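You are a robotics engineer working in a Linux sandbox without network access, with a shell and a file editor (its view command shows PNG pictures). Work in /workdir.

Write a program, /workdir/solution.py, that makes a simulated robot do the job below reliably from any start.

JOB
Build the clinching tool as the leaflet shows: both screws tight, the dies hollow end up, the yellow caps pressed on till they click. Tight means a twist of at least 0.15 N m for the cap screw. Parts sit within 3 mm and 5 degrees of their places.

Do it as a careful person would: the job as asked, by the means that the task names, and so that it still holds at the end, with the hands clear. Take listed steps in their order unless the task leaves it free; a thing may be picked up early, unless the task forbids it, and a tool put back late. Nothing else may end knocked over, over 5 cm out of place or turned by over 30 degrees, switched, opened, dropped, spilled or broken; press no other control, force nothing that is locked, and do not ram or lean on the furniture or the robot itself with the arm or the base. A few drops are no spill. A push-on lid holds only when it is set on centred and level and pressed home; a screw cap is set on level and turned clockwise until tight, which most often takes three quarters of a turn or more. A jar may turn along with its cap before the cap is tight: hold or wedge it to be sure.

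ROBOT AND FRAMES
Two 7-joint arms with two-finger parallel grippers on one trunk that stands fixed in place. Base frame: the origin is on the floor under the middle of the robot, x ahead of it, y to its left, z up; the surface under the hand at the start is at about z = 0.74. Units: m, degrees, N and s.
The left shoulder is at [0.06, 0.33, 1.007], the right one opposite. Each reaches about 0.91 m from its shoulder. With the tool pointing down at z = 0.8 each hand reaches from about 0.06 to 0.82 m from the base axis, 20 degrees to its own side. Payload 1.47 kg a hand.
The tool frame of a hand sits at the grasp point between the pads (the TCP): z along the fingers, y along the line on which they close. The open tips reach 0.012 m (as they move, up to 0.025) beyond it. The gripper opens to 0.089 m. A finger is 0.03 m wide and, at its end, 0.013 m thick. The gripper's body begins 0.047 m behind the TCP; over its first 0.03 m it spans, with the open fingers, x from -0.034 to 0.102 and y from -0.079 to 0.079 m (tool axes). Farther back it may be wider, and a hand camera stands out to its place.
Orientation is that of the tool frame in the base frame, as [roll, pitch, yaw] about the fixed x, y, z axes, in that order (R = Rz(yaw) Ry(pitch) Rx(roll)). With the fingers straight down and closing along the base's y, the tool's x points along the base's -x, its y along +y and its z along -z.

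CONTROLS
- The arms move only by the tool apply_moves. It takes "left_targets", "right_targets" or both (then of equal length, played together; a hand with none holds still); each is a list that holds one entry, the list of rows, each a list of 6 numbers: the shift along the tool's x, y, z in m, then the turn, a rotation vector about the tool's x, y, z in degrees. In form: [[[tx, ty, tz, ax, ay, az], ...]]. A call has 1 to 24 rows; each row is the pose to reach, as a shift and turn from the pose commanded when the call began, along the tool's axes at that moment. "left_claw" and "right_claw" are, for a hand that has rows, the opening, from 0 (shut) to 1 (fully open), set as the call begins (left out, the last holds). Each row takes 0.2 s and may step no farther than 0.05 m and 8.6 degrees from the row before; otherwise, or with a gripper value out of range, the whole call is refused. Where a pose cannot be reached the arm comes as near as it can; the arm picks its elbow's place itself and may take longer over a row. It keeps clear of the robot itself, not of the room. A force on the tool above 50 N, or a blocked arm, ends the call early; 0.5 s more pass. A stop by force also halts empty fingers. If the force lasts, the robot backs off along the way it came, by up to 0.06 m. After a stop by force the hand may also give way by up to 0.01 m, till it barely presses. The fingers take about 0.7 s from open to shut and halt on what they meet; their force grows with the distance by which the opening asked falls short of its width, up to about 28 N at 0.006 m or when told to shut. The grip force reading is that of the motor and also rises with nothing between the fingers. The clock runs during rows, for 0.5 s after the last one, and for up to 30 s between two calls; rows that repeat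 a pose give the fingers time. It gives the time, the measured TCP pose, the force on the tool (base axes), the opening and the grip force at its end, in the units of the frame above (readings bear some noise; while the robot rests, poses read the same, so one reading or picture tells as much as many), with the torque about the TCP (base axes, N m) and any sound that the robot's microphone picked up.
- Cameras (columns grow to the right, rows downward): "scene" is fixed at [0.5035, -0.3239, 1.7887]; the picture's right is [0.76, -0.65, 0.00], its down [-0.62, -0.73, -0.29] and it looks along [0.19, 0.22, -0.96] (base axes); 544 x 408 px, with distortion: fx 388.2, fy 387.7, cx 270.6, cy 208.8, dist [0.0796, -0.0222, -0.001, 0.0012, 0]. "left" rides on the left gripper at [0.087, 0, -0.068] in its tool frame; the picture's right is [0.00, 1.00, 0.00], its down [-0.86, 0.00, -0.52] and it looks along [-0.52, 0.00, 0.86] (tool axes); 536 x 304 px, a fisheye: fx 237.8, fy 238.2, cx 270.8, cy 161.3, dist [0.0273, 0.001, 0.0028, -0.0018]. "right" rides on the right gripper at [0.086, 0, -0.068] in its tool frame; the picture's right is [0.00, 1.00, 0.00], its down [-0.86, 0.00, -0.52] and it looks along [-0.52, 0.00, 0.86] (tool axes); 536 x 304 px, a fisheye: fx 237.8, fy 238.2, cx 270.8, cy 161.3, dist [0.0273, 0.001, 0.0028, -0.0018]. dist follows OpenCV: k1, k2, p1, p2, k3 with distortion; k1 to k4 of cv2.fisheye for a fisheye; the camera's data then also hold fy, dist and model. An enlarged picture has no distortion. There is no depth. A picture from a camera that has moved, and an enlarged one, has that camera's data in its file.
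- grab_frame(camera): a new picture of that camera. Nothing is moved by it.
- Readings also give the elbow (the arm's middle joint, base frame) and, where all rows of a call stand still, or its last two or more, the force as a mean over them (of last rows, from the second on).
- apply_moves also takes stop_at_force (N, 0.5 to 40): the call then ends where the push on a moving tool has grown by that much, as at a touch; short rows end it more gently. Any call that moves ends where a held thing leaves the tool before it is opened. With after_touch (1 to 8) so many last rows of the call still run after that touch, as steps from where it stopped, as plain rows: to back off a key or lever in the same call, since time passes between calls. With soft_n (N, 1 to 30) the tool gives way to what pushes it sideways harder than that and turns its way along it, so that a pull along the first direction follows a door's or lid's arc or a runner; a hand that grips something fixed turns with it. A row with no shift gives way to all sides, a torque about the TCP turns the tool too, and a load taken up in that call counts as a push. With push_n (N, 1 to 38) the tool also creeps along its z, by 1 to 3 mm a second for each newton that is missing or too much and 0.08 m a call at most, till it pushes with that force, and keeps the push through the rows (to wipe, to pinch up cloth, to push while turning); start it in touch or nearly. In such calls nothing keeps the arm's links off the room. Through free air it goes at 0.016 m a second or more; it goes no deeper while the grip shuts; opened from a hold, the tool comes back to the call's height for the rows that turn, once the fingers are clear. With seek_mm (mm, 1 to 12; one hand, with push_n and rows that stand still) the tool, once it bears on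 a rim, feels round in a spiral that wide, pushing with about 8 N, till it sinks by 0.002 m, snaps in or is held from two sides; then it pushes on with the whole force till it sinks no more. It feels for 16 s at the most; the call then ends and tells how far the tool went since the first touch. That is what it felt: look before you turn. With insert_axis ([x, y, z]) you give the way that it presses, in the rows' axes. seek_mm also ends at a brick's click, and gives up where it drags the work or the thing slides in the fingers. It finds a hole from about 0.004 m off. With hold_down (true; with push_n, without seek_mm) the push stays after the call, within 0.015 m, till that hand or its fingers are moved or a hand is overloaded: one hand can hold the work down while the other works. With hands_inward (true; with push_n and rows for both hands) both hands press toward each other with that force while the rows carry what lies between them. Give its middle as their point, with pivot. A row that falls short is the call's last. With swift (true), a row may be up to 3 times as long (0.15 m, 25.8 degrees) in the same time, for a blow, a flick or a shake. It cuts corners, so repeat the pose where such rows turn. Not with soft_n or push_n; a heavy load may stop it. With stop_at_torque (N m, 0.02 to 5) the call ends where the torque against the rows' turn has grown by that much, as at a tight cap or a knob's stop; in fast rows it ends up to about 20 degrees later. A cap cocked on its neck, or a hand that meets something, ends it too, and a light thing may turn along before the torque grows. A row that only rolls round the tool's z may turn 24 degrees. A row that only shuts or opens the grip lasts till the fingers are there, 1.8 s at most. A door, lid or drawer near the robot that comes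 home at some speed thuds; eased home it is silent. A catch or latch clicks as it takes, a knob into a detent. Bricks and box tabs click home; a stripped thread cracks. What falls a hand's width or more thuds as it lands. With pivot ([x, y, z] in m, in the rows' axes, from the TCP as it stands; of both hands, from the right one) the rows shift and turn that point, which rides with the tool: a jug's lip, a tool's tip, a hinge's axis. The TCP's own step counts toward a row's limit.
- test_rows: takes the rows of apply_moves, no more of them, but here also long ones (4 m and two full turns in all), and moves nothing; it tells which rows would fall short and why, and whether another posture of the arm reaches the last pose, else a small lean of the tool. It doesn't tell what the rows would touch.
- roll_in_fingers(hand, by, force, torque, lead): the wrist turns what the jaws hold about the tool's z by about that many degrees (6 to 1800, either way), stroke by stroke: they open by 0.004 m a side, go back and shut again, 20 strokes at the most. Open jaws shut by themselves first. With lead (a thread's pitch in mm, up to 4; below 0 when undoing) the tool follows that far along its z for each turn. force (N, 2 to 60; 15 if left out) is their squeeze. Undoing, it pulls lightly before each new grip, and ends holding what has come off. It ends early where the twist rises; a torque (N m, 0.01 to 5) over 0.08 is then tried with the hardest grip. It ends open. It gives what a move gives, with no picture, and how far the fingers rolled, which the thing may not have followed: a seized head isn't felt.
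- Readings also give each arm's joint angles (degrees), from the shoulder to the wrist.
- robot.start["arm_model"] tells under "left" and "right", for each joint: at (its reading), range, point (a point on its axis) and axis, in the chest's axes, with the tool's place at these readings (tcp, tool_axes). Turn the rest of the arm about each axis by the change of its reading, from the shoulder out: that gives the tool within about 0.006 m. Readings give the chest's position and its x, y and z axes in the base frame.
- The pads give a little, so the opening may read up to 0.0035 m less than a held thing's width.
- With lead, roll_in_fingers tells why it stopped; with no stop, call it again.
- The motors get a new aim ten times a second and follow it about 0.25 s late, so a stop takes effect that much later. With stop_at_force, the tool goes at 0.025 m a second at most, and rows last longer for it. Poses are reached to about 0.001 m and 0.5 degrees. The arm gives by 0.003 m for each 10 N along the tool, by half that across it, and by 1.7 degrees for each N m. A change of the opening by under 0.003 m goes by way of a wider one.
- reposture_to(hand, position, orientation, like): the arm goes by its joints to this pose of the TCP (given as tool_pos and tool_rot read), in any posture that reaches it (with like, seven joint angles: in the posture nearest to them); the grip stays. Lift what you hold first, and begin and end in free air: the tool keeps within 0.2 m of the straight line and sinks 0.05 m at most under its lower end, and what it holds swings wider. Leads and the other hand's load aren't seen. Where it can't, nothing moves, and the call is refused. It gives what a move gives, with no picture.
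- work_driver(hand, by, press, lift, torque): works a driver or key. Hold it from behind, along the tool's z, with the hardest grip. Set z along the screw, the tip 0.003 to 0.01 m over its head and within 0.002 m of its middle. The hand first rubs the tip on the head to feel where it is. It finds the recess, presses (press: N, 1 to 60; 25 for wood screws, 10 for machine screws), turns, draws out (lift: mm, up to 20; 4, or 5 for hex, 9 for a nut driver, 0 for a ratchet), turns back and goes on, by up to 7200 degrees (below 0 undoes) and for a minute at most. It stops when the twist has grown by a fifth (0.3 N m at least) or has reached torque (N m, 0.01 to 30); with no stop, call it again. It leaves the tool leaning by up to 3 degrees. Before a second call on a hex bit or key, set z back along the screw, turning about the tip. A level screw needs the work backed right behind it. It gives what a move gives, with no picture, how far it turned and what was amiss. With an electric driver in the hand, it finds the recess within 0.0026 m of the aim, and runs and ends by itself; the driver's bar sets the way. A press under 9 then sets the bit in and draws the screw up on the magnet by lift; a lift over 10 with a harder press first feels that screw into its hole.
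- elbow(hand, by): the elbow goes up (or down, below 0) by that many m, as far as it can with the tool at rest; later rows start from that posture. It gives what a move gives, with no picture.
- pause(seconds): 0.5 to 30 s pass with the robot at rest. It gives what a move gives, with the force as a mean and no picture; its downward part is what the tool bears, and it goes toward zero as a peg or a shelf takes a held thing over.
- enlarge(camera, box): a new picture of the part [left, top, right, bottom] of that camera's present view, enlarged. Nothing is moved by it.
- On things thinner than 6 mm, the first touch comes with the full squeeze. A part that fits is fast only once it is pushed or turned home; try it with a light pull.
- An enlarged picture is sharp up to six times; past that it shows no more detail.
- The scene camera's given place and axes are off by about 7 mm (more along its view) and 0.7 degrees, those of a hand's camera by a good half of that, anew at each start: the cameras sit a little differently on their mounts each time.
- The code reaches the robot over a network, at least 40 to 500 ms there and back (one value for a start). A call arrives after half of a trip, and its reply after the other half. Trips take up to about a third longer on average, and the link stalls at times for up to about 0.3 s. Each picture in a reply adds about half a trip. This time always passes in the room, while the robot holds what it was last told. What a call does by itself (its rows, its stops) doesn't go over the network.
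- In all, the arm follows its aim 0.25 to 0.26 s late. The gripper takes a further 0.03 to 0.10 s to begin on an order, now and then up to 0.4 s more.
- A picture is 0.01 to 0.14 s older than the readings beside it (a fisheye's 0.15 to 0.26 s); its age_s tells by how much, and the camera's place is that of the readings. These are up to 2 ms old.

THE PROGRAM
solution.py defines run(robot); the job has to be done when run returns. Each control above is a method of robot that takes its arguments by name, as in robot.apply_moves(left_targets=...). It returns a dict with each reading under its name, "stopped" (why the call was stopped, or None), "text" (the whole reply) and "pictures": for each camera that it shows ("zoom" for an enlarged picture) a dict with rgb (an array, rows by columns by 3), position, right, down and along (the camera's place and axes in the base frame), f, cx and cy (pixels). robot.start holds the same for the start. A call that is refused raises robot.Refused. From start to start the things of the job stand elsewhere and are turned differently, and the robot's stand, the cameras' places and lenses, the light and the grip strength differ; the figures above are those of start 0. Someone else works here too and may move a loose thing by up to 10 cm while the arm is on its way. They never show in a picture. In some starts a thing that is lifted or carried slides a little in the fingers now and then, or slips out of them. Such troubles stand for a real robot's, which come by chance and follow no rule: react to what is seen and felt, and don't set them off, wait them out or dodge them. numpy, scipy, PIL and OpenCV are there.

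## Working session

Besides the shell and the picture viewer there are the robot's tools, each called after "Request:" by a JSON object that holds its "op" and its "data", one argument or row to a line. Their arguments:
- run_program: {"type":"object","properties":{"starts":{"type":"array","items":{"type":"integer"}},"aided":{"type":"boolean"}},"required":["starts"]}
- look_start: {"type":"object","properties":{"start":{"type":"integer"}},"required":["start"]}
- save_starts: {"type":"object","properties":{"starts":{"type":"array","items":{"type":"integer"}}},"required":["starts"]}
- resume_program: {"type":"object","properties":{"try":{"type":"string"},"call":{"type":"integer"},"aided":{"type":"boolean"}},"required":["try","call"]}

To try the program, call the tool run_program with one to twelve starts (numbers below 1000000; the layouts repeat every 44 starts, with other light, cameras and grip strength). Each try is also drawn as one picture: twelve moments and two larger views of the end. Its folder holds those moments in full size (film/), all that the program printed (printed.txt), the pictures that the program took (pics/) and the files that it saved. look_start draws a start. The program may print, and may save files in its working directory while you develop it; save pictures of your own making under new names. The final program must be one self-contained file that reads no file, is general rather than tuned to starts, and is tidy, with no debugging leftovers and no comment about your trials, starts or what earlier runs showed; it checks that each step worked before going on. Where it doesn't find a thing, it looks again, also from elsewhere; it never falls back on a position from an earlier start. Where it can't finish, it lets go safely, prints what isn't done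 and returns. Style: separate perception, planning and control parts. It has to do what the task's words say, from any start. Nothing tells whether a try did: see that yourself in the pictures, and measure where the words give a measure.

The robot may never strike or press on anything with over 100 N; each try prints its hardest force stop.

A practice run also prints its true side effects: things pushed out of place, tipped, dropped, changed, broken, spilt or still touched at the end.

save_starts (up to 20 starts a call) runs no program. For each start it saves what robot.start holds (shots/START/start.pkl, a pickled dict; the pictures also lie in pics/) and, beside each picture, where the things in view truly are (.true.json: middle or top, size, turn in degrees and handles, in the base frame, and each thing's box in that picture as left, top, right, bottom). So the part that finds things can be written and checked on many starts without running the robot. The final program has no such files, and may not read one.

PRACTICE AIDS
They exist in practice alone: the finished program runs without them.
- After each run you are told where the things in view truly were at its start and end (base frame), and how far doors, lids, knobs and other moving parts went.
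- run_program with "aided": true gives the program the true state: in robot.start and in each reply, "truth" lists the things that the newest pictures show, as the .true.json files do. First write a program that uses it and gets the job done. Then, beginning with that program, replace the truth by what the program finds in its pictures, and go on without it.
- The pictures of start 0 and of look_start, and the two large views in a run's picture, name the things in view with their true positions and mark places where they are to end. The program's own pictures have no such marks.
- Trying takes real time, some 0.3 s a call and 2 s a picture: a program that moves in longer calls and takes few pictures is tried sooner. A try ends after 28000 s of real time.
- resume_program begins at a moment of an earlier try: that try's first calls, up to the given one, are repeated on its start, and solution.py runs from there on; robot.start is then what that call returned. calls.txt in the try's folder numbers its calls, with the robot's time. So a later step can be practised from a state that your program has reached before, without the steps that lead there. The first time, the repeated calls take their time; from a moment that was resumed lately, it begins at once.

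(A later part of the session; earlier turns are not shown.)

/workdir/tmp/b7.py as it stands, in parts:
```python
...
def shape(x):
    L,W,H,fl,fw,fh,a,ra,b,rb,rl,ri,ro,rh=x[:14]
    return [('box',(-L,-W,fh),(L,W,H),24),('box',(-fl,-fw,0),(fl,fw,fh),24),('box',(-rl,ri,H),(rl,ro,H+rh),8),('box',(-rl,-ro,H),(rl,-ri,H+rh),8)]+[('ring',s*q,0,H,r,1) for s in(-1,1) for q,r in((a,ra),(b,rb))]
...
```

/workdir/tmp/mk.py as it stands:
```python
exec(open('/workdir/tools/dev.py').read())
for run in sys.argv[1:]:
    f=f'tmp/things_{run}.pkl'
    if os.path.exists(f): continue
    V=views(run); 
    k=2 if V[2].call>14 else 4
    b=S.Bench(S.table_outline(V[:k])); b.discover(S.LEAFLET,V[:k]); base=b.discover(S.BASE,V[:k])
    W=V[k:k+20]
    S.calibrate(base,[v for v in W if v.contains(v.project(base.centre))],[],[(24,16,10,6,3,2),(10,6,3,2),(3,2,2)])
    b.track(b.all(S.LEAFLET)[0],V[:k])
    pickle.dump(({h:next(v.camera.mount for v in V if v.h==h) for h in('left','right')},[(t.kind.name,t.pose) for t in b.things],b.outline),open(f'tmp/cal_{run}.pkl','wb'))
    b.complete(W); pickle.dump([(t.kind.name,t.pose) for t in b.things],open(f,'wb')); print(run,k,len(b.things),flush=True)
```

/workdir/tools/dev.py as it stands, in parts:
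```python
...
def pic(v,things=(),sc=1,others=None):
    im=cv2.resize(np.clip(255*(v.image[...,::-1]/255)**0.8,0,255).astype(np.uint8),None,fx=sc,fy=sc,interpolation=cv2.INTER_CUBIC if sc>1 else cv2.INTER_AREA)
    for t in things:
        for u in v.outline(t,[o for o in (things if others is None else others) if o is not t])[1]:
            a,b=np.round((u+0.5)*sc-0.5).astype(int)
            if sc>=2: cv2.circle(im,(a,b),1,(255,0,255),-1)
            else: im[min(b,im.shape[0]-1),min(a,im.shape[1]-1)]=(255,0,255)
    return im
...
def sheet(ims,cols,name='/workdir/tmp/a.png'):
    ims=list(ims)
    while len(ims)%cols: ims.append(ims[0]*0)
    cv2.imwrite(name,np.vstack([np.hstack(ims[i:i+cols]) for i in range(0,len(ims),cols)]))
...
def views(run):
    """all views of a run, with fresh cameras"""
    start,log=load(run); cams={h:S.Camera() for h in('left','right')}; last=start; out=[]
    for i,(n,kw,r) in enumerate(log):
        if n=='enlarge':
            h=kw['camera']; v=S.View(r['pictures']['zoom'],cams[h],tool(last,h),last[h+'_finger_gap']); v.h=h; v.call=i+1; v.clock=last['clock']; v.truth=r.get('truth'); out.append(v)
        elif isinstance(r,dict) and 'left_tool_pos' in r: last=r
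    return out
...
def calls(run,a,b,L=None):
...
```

Request:
{"op": "run_program", "data": {
  "starts": [3,11,16,18],
  "aided": true
}}

```text
start 3: the program ran to its end; ended at 670 s after 328 calls; force stops 0; side effects: die screw0 on the floor; picture: runs/023_start3/film.png
truly, at the start (base frame, m): die block middle [0.715, 0.24, 0.749], turned -83.0 degrees; clinch die middle [0.477, 0.375, 0.755], turned -169.0 degrees; guide pillar middle [0.647, 0.542, 0.792], turned 141.0 degrees; die spring middle [0.433, -0.194, 0.762], turned 114.0 degrees; clinch die middle [0.498, 0.246, 0.755], turned -124.0 degrees; guide pillar middle [0.373, 0.29, 0.792], turned -133.0 degrees; die spring middle [0.712, -0.136, 0.762], turned 91.0 degrees; punch plate middle [0.59, -0.134, 0.782], turned 90.0 degrees; cap screw middle [0.337, 0.085, 0.756], turned 8.0 degrees; stop cap middle [0.747, 0.095, 0.75], turned 11.0 degrees; cap screw middle [0.642, -0.015, 0.756], turned 107.0 degrees; stop cap middle [0.41, -0.131, 0.75], turned -20.0 degrees; t-handle hex key middle [0.49, -0.332, 0.811], turned -90.0 degrees
truly, at the end (base frame, m): die block middle [0.715, 0.24, 0.749], turned -83.0 degrees; clinch die middle [0.477, 0.375, 0.755], turned -169.0 degrees; guide pillar middle [0.647, 0.542, 0.792], turned 141.0 degrees; die spring middle [0.433, -0.194, 0.762], turned 114.0 degrees; clinch die middle [0.498, 0.246, 0.755], turned -124.0 degrees; guide pillar middle [0.373, 0.29, 0.792], turned -133.0 degrees; die spring middle [0.712, -0.136, 0.762], turned 91.0 degrees; punch plate middle [0.59, -0.134, 0.782], turned 90.0 degrees; cap screw middle [0.08, 0.621, 0.005], turned -119.0 degrees; stop cap middle [0.747, 0.095, 0.75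], turned 11.0 degrees; cap screw middle [0.642, -0.015, 0.756], turned 107.0 degrees; stop cap middle [0.41, -0.131, 0.75], turned -20.0 degrees
stopped a hex key could not be found

start 11: the program ran to its end; ended at 764 s after 429 calls; force stops 0; side effects: die key on the floor; picture: runs/023_start11/film.png
truly, at the start (base frame, m): die block middle [0.653, 0.198, 0.749], turned -68.0 degrees; clinch die middle [0.358, 0.226, 0.755], turned 169.0 degrees; guide pillar middle [0.301, 0.186, 0.792], turned 114.0 degrees; die spring middle [0.349, -0.144, 0.762], turned -14.0 degrees; clinch die middle [0.458, 0.261, 0.755], turned -8.0 degrees; guide pillar middle [0.534, 0.52, 0.792], turned 22.0 degrees; die spring middle [0.622, 0.041, 0.762], turned 83.0 degrees; punch plate middle [0.633, -0.313, 0.77], turned 170.0 degrees; cap screw middle [0.646, 0.425, 0.756], turned -78.0 degrees; stop cap middle [0.346, -0.305, 0.75], turned -141.0 degrees; cap screw middle [0.576, 0.176, 0.76], turned -170.0 degrees; stop cap middle [0.641, -0.092, 0.75], turned -172.0 degrees; t-handle hex key middle [0.44, -0.382, 0.811], turned -90.0 degrees; leaflet middle [0.84, 0.047, 0.873], turned -96.0 degrees
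truly, at the end (base frame, m): die block middle [0.653, 0.198, 0.749], turned -68.0 degrees; clinch die middle [0.358, 0.226, 0.755], turned 169.0 degrees; guide pillar middle [0.301, 0.186, 0.792], turned 114.0 degrees; die spring middle [0.349, -0.144, 0.762], turned -14.0 degrees; clinch die middle [0.458, 0.261, 0.755], turned -8.0 degrees; guide pillar middle [0.534, 0.52, 0.792], turned 22.0 degrees; die spring middle [0.622, 0.041, 0.762], turned 83.0 degrees; punch plate middle [0.633, -0.313, 0.77], turned 170.0 degrees; cap screw middle [0.646, 0.425, 0.756], turned -78.0 degrees; stop cap middle [0.346, -0.305, 0.75], turned -141.0 degrees; cap screw middle [0.576, 0.176, 0.76], turned -170.0 degrees; stop cap middle [0.641, -0.092, 0.75], turned -172.0 degrees
Trying to drop: the hex key is not where it was.
stopped a hex key could not be found

start 16: the program ran to its end; ended at 1760 s after 867 calls; force stops 0; side effects: none; picture: runs/023_start16/film.png
truly, at the start (base frame, m): die block middle [0.419, 0.174, 0.749], turned -77.0 degrees; clinch die middle [0.511, 0.466, 0.755], turned 46.0 degrees; guide pillar middle [0.645, 0.506, 0.792], turned -45.0 degrees; die spring middle [0.724, -0.145, 0.762], turned -6.0 degrees; clinch die middle [0.506, 0.267, 0.755], turned -127.0 degrees; guide pillar middle [0.492, 0.375, 0.792], turned 2.0 degrees; die spring middle [0.566, -0.215, 0.762], turned 12.0 degrees; punch plate middle [0.755, -0.309, 0.77], turned 2.0 degrees; cap screw middle [0.658, -0.029, 0.756], turned 132.0 degrees; stop cap middle [0.478, -0.032, 0.75], turned 171.0 degrees; cap screw middle [0.477, 0.214, 0.756], turned 22.0 degrees; stop cap middle [0.425, -0.21, 0.75], turned 139.0 degrees;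 t-handle hex key middle [0.54, -0.382, 0.811], turned -90.0 degrees
truly, at the end (base frame, m): die block middle [0.419, 0.174, 0.749], turned -77.0 degrees; clinch die middle [0.511, 0.466, 0.755], turned 46.0 degrees; guide pillar middle [0.645, 0.506, 0.792], turned -45.0 degrees; die spring middle [0.733, -0.136, 0.762], turned 0.0 degrees; clinch die middle [0.506, 0.267, 0.755], turned -127.0 degrees; guide pillar middle [0.492, 0.375, 0.792], turned 2.0 degrees; die spring middle [0.565, -0.218, 0.762], turned 13.0 degrees; punch plate middle [0.755, -0.309, 0.77], turned 2.0 degrees; cap screw middle [0.658, -0.029, 0.756], turned 132.0 degrees; stop cap middle [0.495, -0.033, 0.75], turned 176.0 degrees; cap screw middle [0.477, 0.214, 0.756], turned 22.0 degrees; stop cap middle [0.425, -0.21, 0.75], turned 139.0 degrees; t-handle hex key middle [0.54, -0.381, 0.811], turned -90.0 degrees
Trying to put the key back: the hex key is not in its holder.
Trying to put the key back: the hex key is not in its holder.
Trying to drop: the hex key is not where it was.
Trying to put the key back: the hex key is not in its holder.
all done

start 18: the program ran to its end; ended at 639 s after 350 calls; force stops 0; side effects: none; picture: runs/023_start18/film.png
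truly, at the start (base frame, m): die block middle [0.283, 0.091, 0.749], turned 11.0 degrees; clinch die middle [0.241, 0.25, 0.755], turned 133.0 degrees; guide pillar middle [0.364, 0.3, 0.792], turned 68.0 degrees; die spring middle [0.4, -0.246, 0.762], turned 48.0 degrees; clinch die middle [0.344, 0.22, 0.755], turned 138.0 degrees; guide pillar middle [0.432, 0.381, 0.792], turned 49.0 degrees; die spring middle [0.283, -0.028, 0.762], turned -61.0 degrees; punch plate middle [0.463, -0.172, 0.76], turned -179.0 degrees; cap screw middle [0.49, 0.302, 0.756], turned -95.0 degrees; stop cap middle [0.59, -0.189, 0.75], turned -9.0 degrees; cap screw middle [0.487, -0.053, 0.756], turned 39.0 degrees; stop cap middle [0.284, -0.249, 0.75], turned 42.0 degrees; t-handle hex key middle [0.39, -0.382, 0.811], turned -90.0 degrees
truly, at the end (base frame, m): die block middle [0.283, 0.091, 0.749], turned 11.0 degrees; clinch die middle [0.241, 0.25, 0.755], turned 133.0 degrees; guide pillar middle [0.364, 0.3, 0.792], turned 68.0 degrees; die spring middle [0.4, -0.246, 0.762], turned 48.0 degrees; clinch die middle [0.344, 0.22, 0.755], turned 138.0 degrees; guide pillar middle [0.432, 0.381, 0.792], turned 49.0 degrees; die spring middle [0.283, -0.028, 0.762], turned -61.0 degrees; punch plate middle [0.463, -0.172, 0.76], turned -179.0 degrees; cap screw middle [0.49, 0.302, 0.756], turned -95.0 degrees; stop cap middle [0.59, -0.189, 0.75], turned -9.0 degrees; cap screw middle [0.487, -0.053, 0.756], turned 39.0 degrees; stop cap middle [0.284, -0.249, 0.75], turned 42.0 degrees; t-handle hex key middle [0.415, -0.5, 0.807], turned 85.0 degrees
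stopped a hex key could not be found
```

```bash
cd /workdir; for s in 3 11 18; do echo == $s; tail -n +3 runs/023_start$s/trace.txt | cut -c1-150 | grep -v " none" | head -32; done
```

```text
== 3
  76   122 track leaflet True q0.83 d(-0.7 -4.6 0.0)mm (0.0 -0.0 0.3)deg 
  76   122 discover rack [0.6204 0.3602 0.749 ] T0 q0.85 
  76   122 discover rest [ 0.6207 -0.24    0.7528] T0 q0.60 
  76   122 discover hex key [ 0.4904 -0.3316  0.8095] T2 q0.87 
  76   122 discover yellow cap [ 0.4109 -0.1314  0.7498] T0 q0.89 
  76   122 take_stock 18 things [59.8s]
  87   170 discover hex key [ 0.4906 -0.3315  0.8102] T1 q0.65 
  99   193 discover yellow cap [ 0.4107 -0.1312  0.7497] T0 q0.86 
 110   216 track key holder True q0.78 d(-0.4 -0.0 -0.0)mm (-0.0 -0.0 -0.2)deg 
 110   216 plan_key hex key R c-1.7 seat w18 b30 lean1/1 spin-89/-89 [4.1s]
 115   226 track hex key True q0.81 d(-0.3 0.8 0.0)mm (0.2 -0.1 -0.1)deg 
 122   241 DROP [ 0.529 -0.03   0.887] at 10/12
 230   450 discover cap screw [1.0417 0.4989 0.8044] T125 q0.58 [23.4s]
== 11
  78   118 track leaflet True q0.88 d(-0.3 1.9 -0.0)mm (0.0 -0.0 -0.3)deg 
  78   118 discover rack [0.5699 0.31   0.749 ] T0 q0.81 
  78   118 discover hex key [ 0.442  -0.3811  0.8099] T3 q0.81 
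  78   118 discover yellow cap [ 0.3455 -0.3043  0.7498] T0 q0.76 
  78   118 discover die [0.3581 0.2259 0.755 ] T0 q0.95 
  78   118 take_stock 18 things [54.8s]
  88   165 discover hex key [ 0.4417 -0.3822  0.8098] T2 q0.71 
 100   188 discover yellow cap [ 0.3458 -0.3045  0.7498] T0 q0.91 
 111   207 discover die [0.3583 0.2258 0.755 ] T0 q0.78 
 124   231 track key holder True q0.78 d(-0.0 -0.1 -0.0)mm (-0.0 -0.0 0.2)deg 
 124   231 plan_key hex key R c-1.7 seat w18 b30 lean2/2 spin-81/-81 [6.5s]
 129   246 track hex key True q0.83 d(-0.6 0.3 0.0)mm (-0.4 0.3 -0.2)deg 
 136   260 DROP [ 0.488 -0.223  0.88 ] at 6/12
 149   279 discover hex key [ 0.4359 -0.1959  0.7494] T89 q0.73 [10.1s]
 161   312 discover hex key [ 0.4357 -0.1959  0.7497] T90 q0.73 [6.3s]
 161   312 plan_move hex key R c10.6 stage[ 0.7 -0.5] T90 w6 b20 lean0/0 spin-36/17 [3.2s]
 166   330 track hex key True q0.80 d(-0.5 0.1 -1.0)mm (0.2 0.2 0.0)deg 
 174   344 fit_in_hand q0.84 d(0.1 0.1 -1.5)mm (0.0 1.5 0.0)deg 
 182   354 track hex key True q0.80 d(0.2 -0.1 -0.0)mm (-0.0 0.0 -0.1)deg 
 182   354 plan_move hex key R c6.9 seat w6 b9 lean40/50 spin30/8 [3.8s]
 186   362 track hex key True q0.87 d(-2.7 -0.0 0.0)mm (0.0 -0.0 0.0)deg 
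 194   376 fit_in_hand q0.78 d(0.1 0.1 -0.4)mm (-0.0 0.3 -0.1)deg 
 199   386 lower short 0.4 calls 3 F[-0.7  0.   0.5]  
 203   391 track hex key True q0.25 d(-0.2 0.9 0.3)mm (0.8 -0.5 0.5)deg 
 203   391 plan_key hex key R c-1.7 seat w18 b30 lean1/1 spin-81/-81 [5.6s]
 208   403 track hex key False q0.03 d(0.0 0.0 0.0)mm (0.0 0.0 0.0)deg 
 208   403 TROUBLE the hex key is not where it was
 208   403 recover done 
 221   421 discover hex key [ 0.4384 -0.3787  0.8099] T2 q0.82 
 221   421 plan_key hex key R c-1.8 seat w18 b30 lean2/2 spin59/59 [7.5s]
 225   437 track hex key True q0.77 d(-0.2 -0.3 0.0)mm (0.2 0.1 -0.2)deg 
 232   451 DROP [ 0.478 -0.076  0.888] at 10/12
== 18
  79   118 track leaflet True q0.87 d(4.1 1.7 0.0)mm (-0.0 -0.0 0.1)deg 
  79   118 discover rack [0.5197 0.3103 0.749 ] T0 q0.81 
  79   118 discover hex key [ 0.3897 -0.3816  0.8093] T2 q0.85 
  79   118 discover punch plate [ 0.4631 -0.1719  0.761 ] T111 q0.69 [13.9s]
  79   118 discover cap screw [0.4896 0.302  0.756 ] T0 q0.65 [17.8s]
  79   118 take_stock 18 things [78.1s]
  89   165 discover hex key [ 0.3899 -0.3818  0.8099] T2 q0.79 
 101   188 discover punch plate [ 0.4633 -0.1716  0.7603] T112 q0.73 [6.9s]
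 113   219 discover cap screw [0.49   0.3019 0.756 ] T0 q0.79 
 125   242 track key holder True q0.79 d(-0.0 0.0 -0.0)mm (-0.0 -0.0 -0.0)deg 
 125   242 plan_key hex key R c-1.7 seat w18 b30 lean2/2 spin-79/-79 [6.1s]
 130   256 track hex key True q0.83 d(0.2 -0.1 0.0)mm (-0.5 -0.0 0.0)deg 
 137   270 DROP [ 0.42  -0.326  0.875] at 3/12
```

```bash
cd /workdir; tail -n +3 runs/023_start16/trace.txt | cut -c1-150 | head -100
```

```text
  76   134 track leaflet True q0.70 d(-0.2 -1.8 -0.0)mm (-0.0 -0.0 2.1)deg 
  76   134 discover hex key [ 0.5401 -0.3818  0.8068] T0 q0.75 
  76   134 discover die block [0.4187 0.1738 0.749 ] T0 q0.83 [4.5s]
  76   134 discover cap screw [0.4773 0.2144 0.756 ] T0 q0.73 [4.1s]
  76   134 take_stock 18 things [53.6s]
  86   183 discover hex key [ 0.5393 -0.3819  0.8082] T1 q0.72 
 100   208 discover die block [0.4188 0.1738 0.749 ] T0 q0.86 
 112   231 discover cap screw [0.477  0.2146 0.756 ] T0 q0.82 
 123   256 track key holder True q0.84 d(0.3 -0.3 0.0)mm (-0.0 0.0 -0.4)deg 
 123   256 plan_key hex key R c-1.7 seat w18 b30 lean1/1 spin-83/-83 [6.7s]
 127   269 track hex key True q0.86 d(0.3 1.2 0.2)mm (-0.1 -0.2 0.1)deg 
 134   284 DROP [ 0.586 -0.202  0.88 ] at 6/11
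 147   306 discover hex key [ 0.7606 -0.0613  0.7486] T90 q0.65 [12.5s]
 159   341 discover spring [ 0.5647 -0.2179  0.762 ] T0 q0.73 
 169   360 discover hex key [ 0.7602 -0.0615  0.7495] T90 q0.81 [6.8s]
 169   360 plan_move hex key R c12.4 stage[ 0.72 -0.5 ] T90 w6 b19 lean10/10 spin7/18 
 174   377 track hex key True q0.81 d(-0.1 -0.3 -0.6)mm (-0.4 -0.1 -0.0)deg 
 182   397 fit_in_hand q0.80 d(-0.5 0.2 2.6)mm (-0.1 -1.3 0.2)deg 
 191   410 track hex key True q0.80 d(0.4 -0.1 0.0)mm (-0.0 -0.0 0.1)deg 
 191   410 plan_move hex key R c7.7 seat w6 b8 lean50/40 spin36/6 
 195   417 track hex key True q0.88 d(-3.1 0.3 -0.0)mm (0.0 0.0 -0.0)deg 
 204   434 fit_in_hand q0.48 d(-0.2 0.0 -2.2)mm (7.7 0.9 9.4)deg 
 206   437 fit_in_hand q0.47 d(0.5 0.1 -0.6)mm (-0.1 0.5 0.1)deg 
 210   447 lower short 1.7 calls 3 F[ 1.2  0.5 -0.4]  
 214   453 track hex key False q0.08 d(0.0 0.0 0.0)mm (0.0 0.0 0.0)deg 
 214   453 TROUBLE the hex key is not in its holder
 214   453 recover done 
 228   480 discover hex key none [4.2s]
 241   510 discover hex key none [3.0s]
 309   620 plan_move hex key R c1.0 seat w18 b30 lean10/0 spin-65/-84 
 315   647 track hex key True q0.81 d(-0.1 0.0 -0.0)mm (-0.1 -0.0 -0.1)deg 
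 323   662 fit_in_hand q0.69 d(-0.7 0.3 0.0)mm (-0.0 -0.3 -0.0)deg 
 329   674 lower short -1.2 calls 3 F[-0.7  -1.05  6.18]  
 333   680 track hex key True q0.81 d(0.5 0.2 0.1)mm (-0.9 0.7 -0.1)deg 
 333   680 plan_key hex key R c-1.7 seat w18 b30 lean1/1 spin-85/-85 [4.0s]
 337   688 track hex key True q0.74 d(0.2 1.3 0.0)mm (0.6 -0.1 -0.0)deg 
 344   704 DROP [ 0.575 -0.276  0.88 ] at 4/11
 357   726 discover hex key [ 0.7578 -0.1413  0.7694] T93 q0.37 [10.1s]
 368   757 discover spring [ 0.7331 -0.136   0.762 ] T0 q0.71 
 378   775 discover hex key [ 0.7707 -0.1351  0.7484] T90 q0.78 [8.5s]
 378   775 plan_move hex key R c16.0 stage[ 0.72 -0.5 ] T90 w6 b11 lean20/20 spin37/19 
 383   795 track hex key True q0.74 d(0.3 0.1 0.5)mm (-0.1 0.0 -0.1)deg 
 391   812 fit_in_hand q0.77 d(-0.9 -0.1 2.6)mm (-0.0 -0.4 0.1)deg 
 401   826 track hex key True q0.76 d(-0.3 0.1 -0.0)mm (-0.0 0.0 -0.1)deg 
 401   826 plan_move hex key R c7.7 seat w6 b8 lean50/40 spin35/6 
 406   835 track hex key True q0.86 d(-0.0 0.1 0.0)mm (0.0 -0.0 0.0)deg 
 414   850 fit_in_hand q0.52 d(-0.1 -0.0 -1.5)mm (7.7 0.6 9.4)deg 
 416   853 fit_in_hand q0.53 d(0.1 -0.1 -0.7)mm (-0.0 0.4 0.1)deg 
 422   863 lower short 47.2 calls 3 F[0.6 0.4 0.5]  
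 425   867 fit_in_hand q0.53 d(0.0 -0.1 -1.0)mm (0.0 0.4 0.0)deg 
 433   879 lower short 47.8 calls 3 F[0.9 0.3 0.5]  
 434   890 feel d(3.3 -0.4 -38.1)mm (1.1 0.0 -0.0)deg 
 439   898 lower short 2.0 calls 5 F[-0.1  0.3  0.5]  
 443   904 track hex key False q0.02 d(0.0 0.0 0.0)mm (0.0 0.0 0.0)deg 
 443   904 TROUBLE the hex key is not in its holder
 443   904 recover done 
 458   932 discover hex key [ 0.5379 -0.3789  0.8097] T3 q0.78 
 458   932 plan_key hex key R c-1.8 seat w18 b30 lean3/3 spin-56/-56 [4.3s]
 463   946 track hex key True q0.81 d(-0.2 0.3 -0.0)mm (-0.1 0.0 0.0)deg 
 469   961 DROP [ 0.577 -0.11   0.881] at 9/12
 481   981 discover hex key none [6.0s]
 494  1015 discover yellow cap [ 0.495  -0.0331  0.7497] T0 q0.90 
 508  1043 discover hex key none [7.2s]
 580  1167 discover hex key none [13.5s]
 598  1216 discover hex key [ 0.4009 -0.0967  0.7568] T90 q0.47 [10.4s]
 608  1246 discover hex key [ 0.3912 -0.0992  0.7491] T90 q0.72 [5.4s]
 608  1246 plan_move hex key R c8.4 seat w6 b8 lean50/40 spin-115/6 
 616  1270 track hex key True q0.94 d(-0.4 0.1 -0.0)mm (-0.0 0.0 -0.1)deg 
 625  1287 fit_in_hand q0.42 d(-0.2 0.0 -1.6)mm (-0.1 0.6 0.3)deg 
 630  1295 lower short 47.7 calls 3 F[-0.3 -0.3  0.8]  
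 633  1300 fit_in_hand q0.48 d(0.4 0.3 -0.8)mm (-8.0 0.5 -9.0)deg 
 635  1303 fit_in_hand q0.48 d(0.2 0.0 -0.8)mm (-0.0 0.5 0.0)deg 
 640  1311 lower short 48.4 calls 3 F[-0.8  0.8  0.1]  
 641  1322 feel d(1.9 0.4 -46.1)mm (0.0 0.0 0.0)deg 
 644  1326 lower short 2.3 calls 3 F[-0.8 -0.2  0.1]  
 648  1331 track hex key True q0.50 d(0.1 -0.8 -0.5)mm (0.2 1.1 -2.2)deg 
 648  1331 plan_key hex key R c-1.6 seat w18 b30 lean1/1 spin-86/-86 [3.5s]
 652  1341 track hex key False q0.03 d(0.0 0.0 0.0)mm (0.0 0.0 0.0)deg 
 652  1341 TROUBLE the hex key is not where it was
 652  1341 recover done 
 665  1364 discover hex key [ 0.5414 -0.3806  0.8097] T2 q0.80 
 665  1364 plan_key hex key R c-1.8 seat w18 b30 lean2/2 spin59/59 [3.9s]
 670  1376 track hex key True q0.78 d(-0.1 -0.2 -0.0)mm (0.1 -0.1 -0.1)deg 
 678  1393 DROP [ 0.58  -0.08   0.888] at 10/12
 693  1420 discover hex key [ 0.6077 -0.1268  0.7643] T102 q0.66 [10.1s]
 705  1457 discover hex key [ 0.6098 -0.1281  0.7634] T103 q0.67 [5.3s]
 705  1457 plan_move hex key R c12.2 stage[ 0.72 -0.5 ] T90 w6 b20 lean13/0 spin131/17 
 710  1470 track hex key True q0.66 d(-0.6 0.1 -0.5)mm (-0.1 -0.4 -0.0)deg 
 719  1489 fit_in_hand q0.84 d(0.1 -0.1 1.1)mm (0.1 0.4 0.1)deg 
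 725  1498 track hex key True q0.64 d(-0.2 0.2 0.0)mm (-0.0 0.0 0.1)deg 
 725  1498 plan_move hex key R c7.7 seat w6 b8 lean50/40 spin35/6 
 729  1505 track hex key True q0.87 d(-0.5 0.0 -0.0)mm (0.0 -0.0 0.0)deg 
 736  1520 fit_in_hand q0.51 d(0.1 0.2 -1.5)mm (-0.2 0.7 0.2)deg 
 744  1535 lower short 1.4 calls 3 F[ 0.2  0.  -0.6]  
 748  1541 track hex key False q0.03 d(0.0 0.0 0.0)mm (0.0 0.0 0.0)deg 
 748  1541 TROUBLE the hex key is not in its holder
 748  1541 recover done 
 761  1566 discover hex key none 
 775  1595 discover hex key none 
 843  1703 plan_move hex key R c1.1 seat w18 b30 lean9/0 spin-82/-84 
```

```bash
cd /workdir; (OMP_NUM_THREADS=1 python3 tmp/mk.py 023_start16 > tmp/o1.txt 2>&1 &) ;(OMP_NUM_THREADS=1 python3 tmp/mk.py 023_start18 > tmp/o2.txt 2>&1 &) ; cat >> tools/dev.py <<'E'
def thumb(v,things=(),size=400):
    im=pic(v,things,1); h,w=im.shape[:2]; s=size/max(h,w)
    im=cv2.resize(im,None,fx=s,fy=s,interpolation=cv2.INTER_AREA); o=np.zeros((size,size,3),np.uint8); o[:im.shape[0],:im.shape[1]]=im[:size,:size]
    cv2.putText(o,str(v.call),(4,16),0,0.55,(0,255,255),1); return o
def at(V,c): return min(V,key=lambda v:abs(v.call-c))
E
OMP_NUM_THREADS=1 python3 - <<'E'
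exec(open('/workdir/tools/dev.py').read())
ims=[]
for run,cs in (('023_start18',[143,149]),('023_start16',[204,214,221,228,414,443,474,481,625,648])):
    V=views(run)
    for c in cs:
        v=at(V,c); ims.append(thumb(v,(),330))
        print(run,v.call,[ (t['centre'],t['yaw'],t['tilt']) for t in v.truth if 'key' in t['name']])
sheet(ims,4)
for run,a in (('023_start3',122),('023_start11',232)):
    V=views(run); calls(run,a-2,a+1)
    print([(v.call,t['centre'],t['tilt']) for v in V if v.call>a for t in v.truth if 'key' in t['name']][:3])
E
```

```text
023_start18 143 [([0.415, -0.5, 0.807], 85.0, 180)]
023_start18 149 [([0.415, -0.5, 0.807], 85.0, 180)]
023_start16 204 [([0.54, -0.38, 0.872], -91.0, 0)]
023_start16 214 [([0.53, -0.382, 0.846], -75.0, 10)]
023_start16 221 [([0.53, -0.382, 0.846], -74.0, 10)]
023_start16 228 [([0.53, -0.382, 0.846], -74.0, 10)]
023_start16 414 [([0.541, -0.379, 0.872], -90.0, 0)]
023_start16 443 [([0.533, -0.385, 0.84], -66.0, 8)]
023_start16 475 [([0.391, -0.099, 0.749], 23.0, 90)]
023_start16 481 [([0.391, -0.099, 0.749], 23.0, 90)]
023_start16 625 [([0.54, -0.382, 0.871], 88.0, 1)]
023_start16 648 [([0.541, -0.381, 0.811], 53.0, 1)]
120 237 r app 14 0.4900 -0.3319 0.9408 F-0.1 0.4 0.2 Tz-0.02 g18.1/26 force=14  
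121 240 r app 11 0.5284 -0.0308 0.9601 F0.0 -0.7 -0.2 Tz0.01 g18.1/26   
122 241 r app 4 0.5192 0.0060 0.9607 F-0.4 0.0 0.5 Tz0.02 g38.2/0 claw=0.43  thud
123 test_rows {}
[(125, [0.28, 0.106, 0.749], 90), (128, [0.28, 0.106, 0.749], 90), (132, [0.28, 0.106, 0.749], 90)]
230 447 r app 14 0.4367 -0.3777 0.9410 F1.1 0.3 0.1 Tz0.00 g18.3/28 force=14  
231 450 r app 11 0.4761 -0.0742 0.9620 F0.9 -0.3 -0.2 Tz-0.03 g18.3/28   
232 451 r app 4 0.4657 -0.0350 0.9614 F0.0 -0.4 0.0 Tz0.04 g38.0/0 claw=0.43  
233 test_rows {}
[]
```

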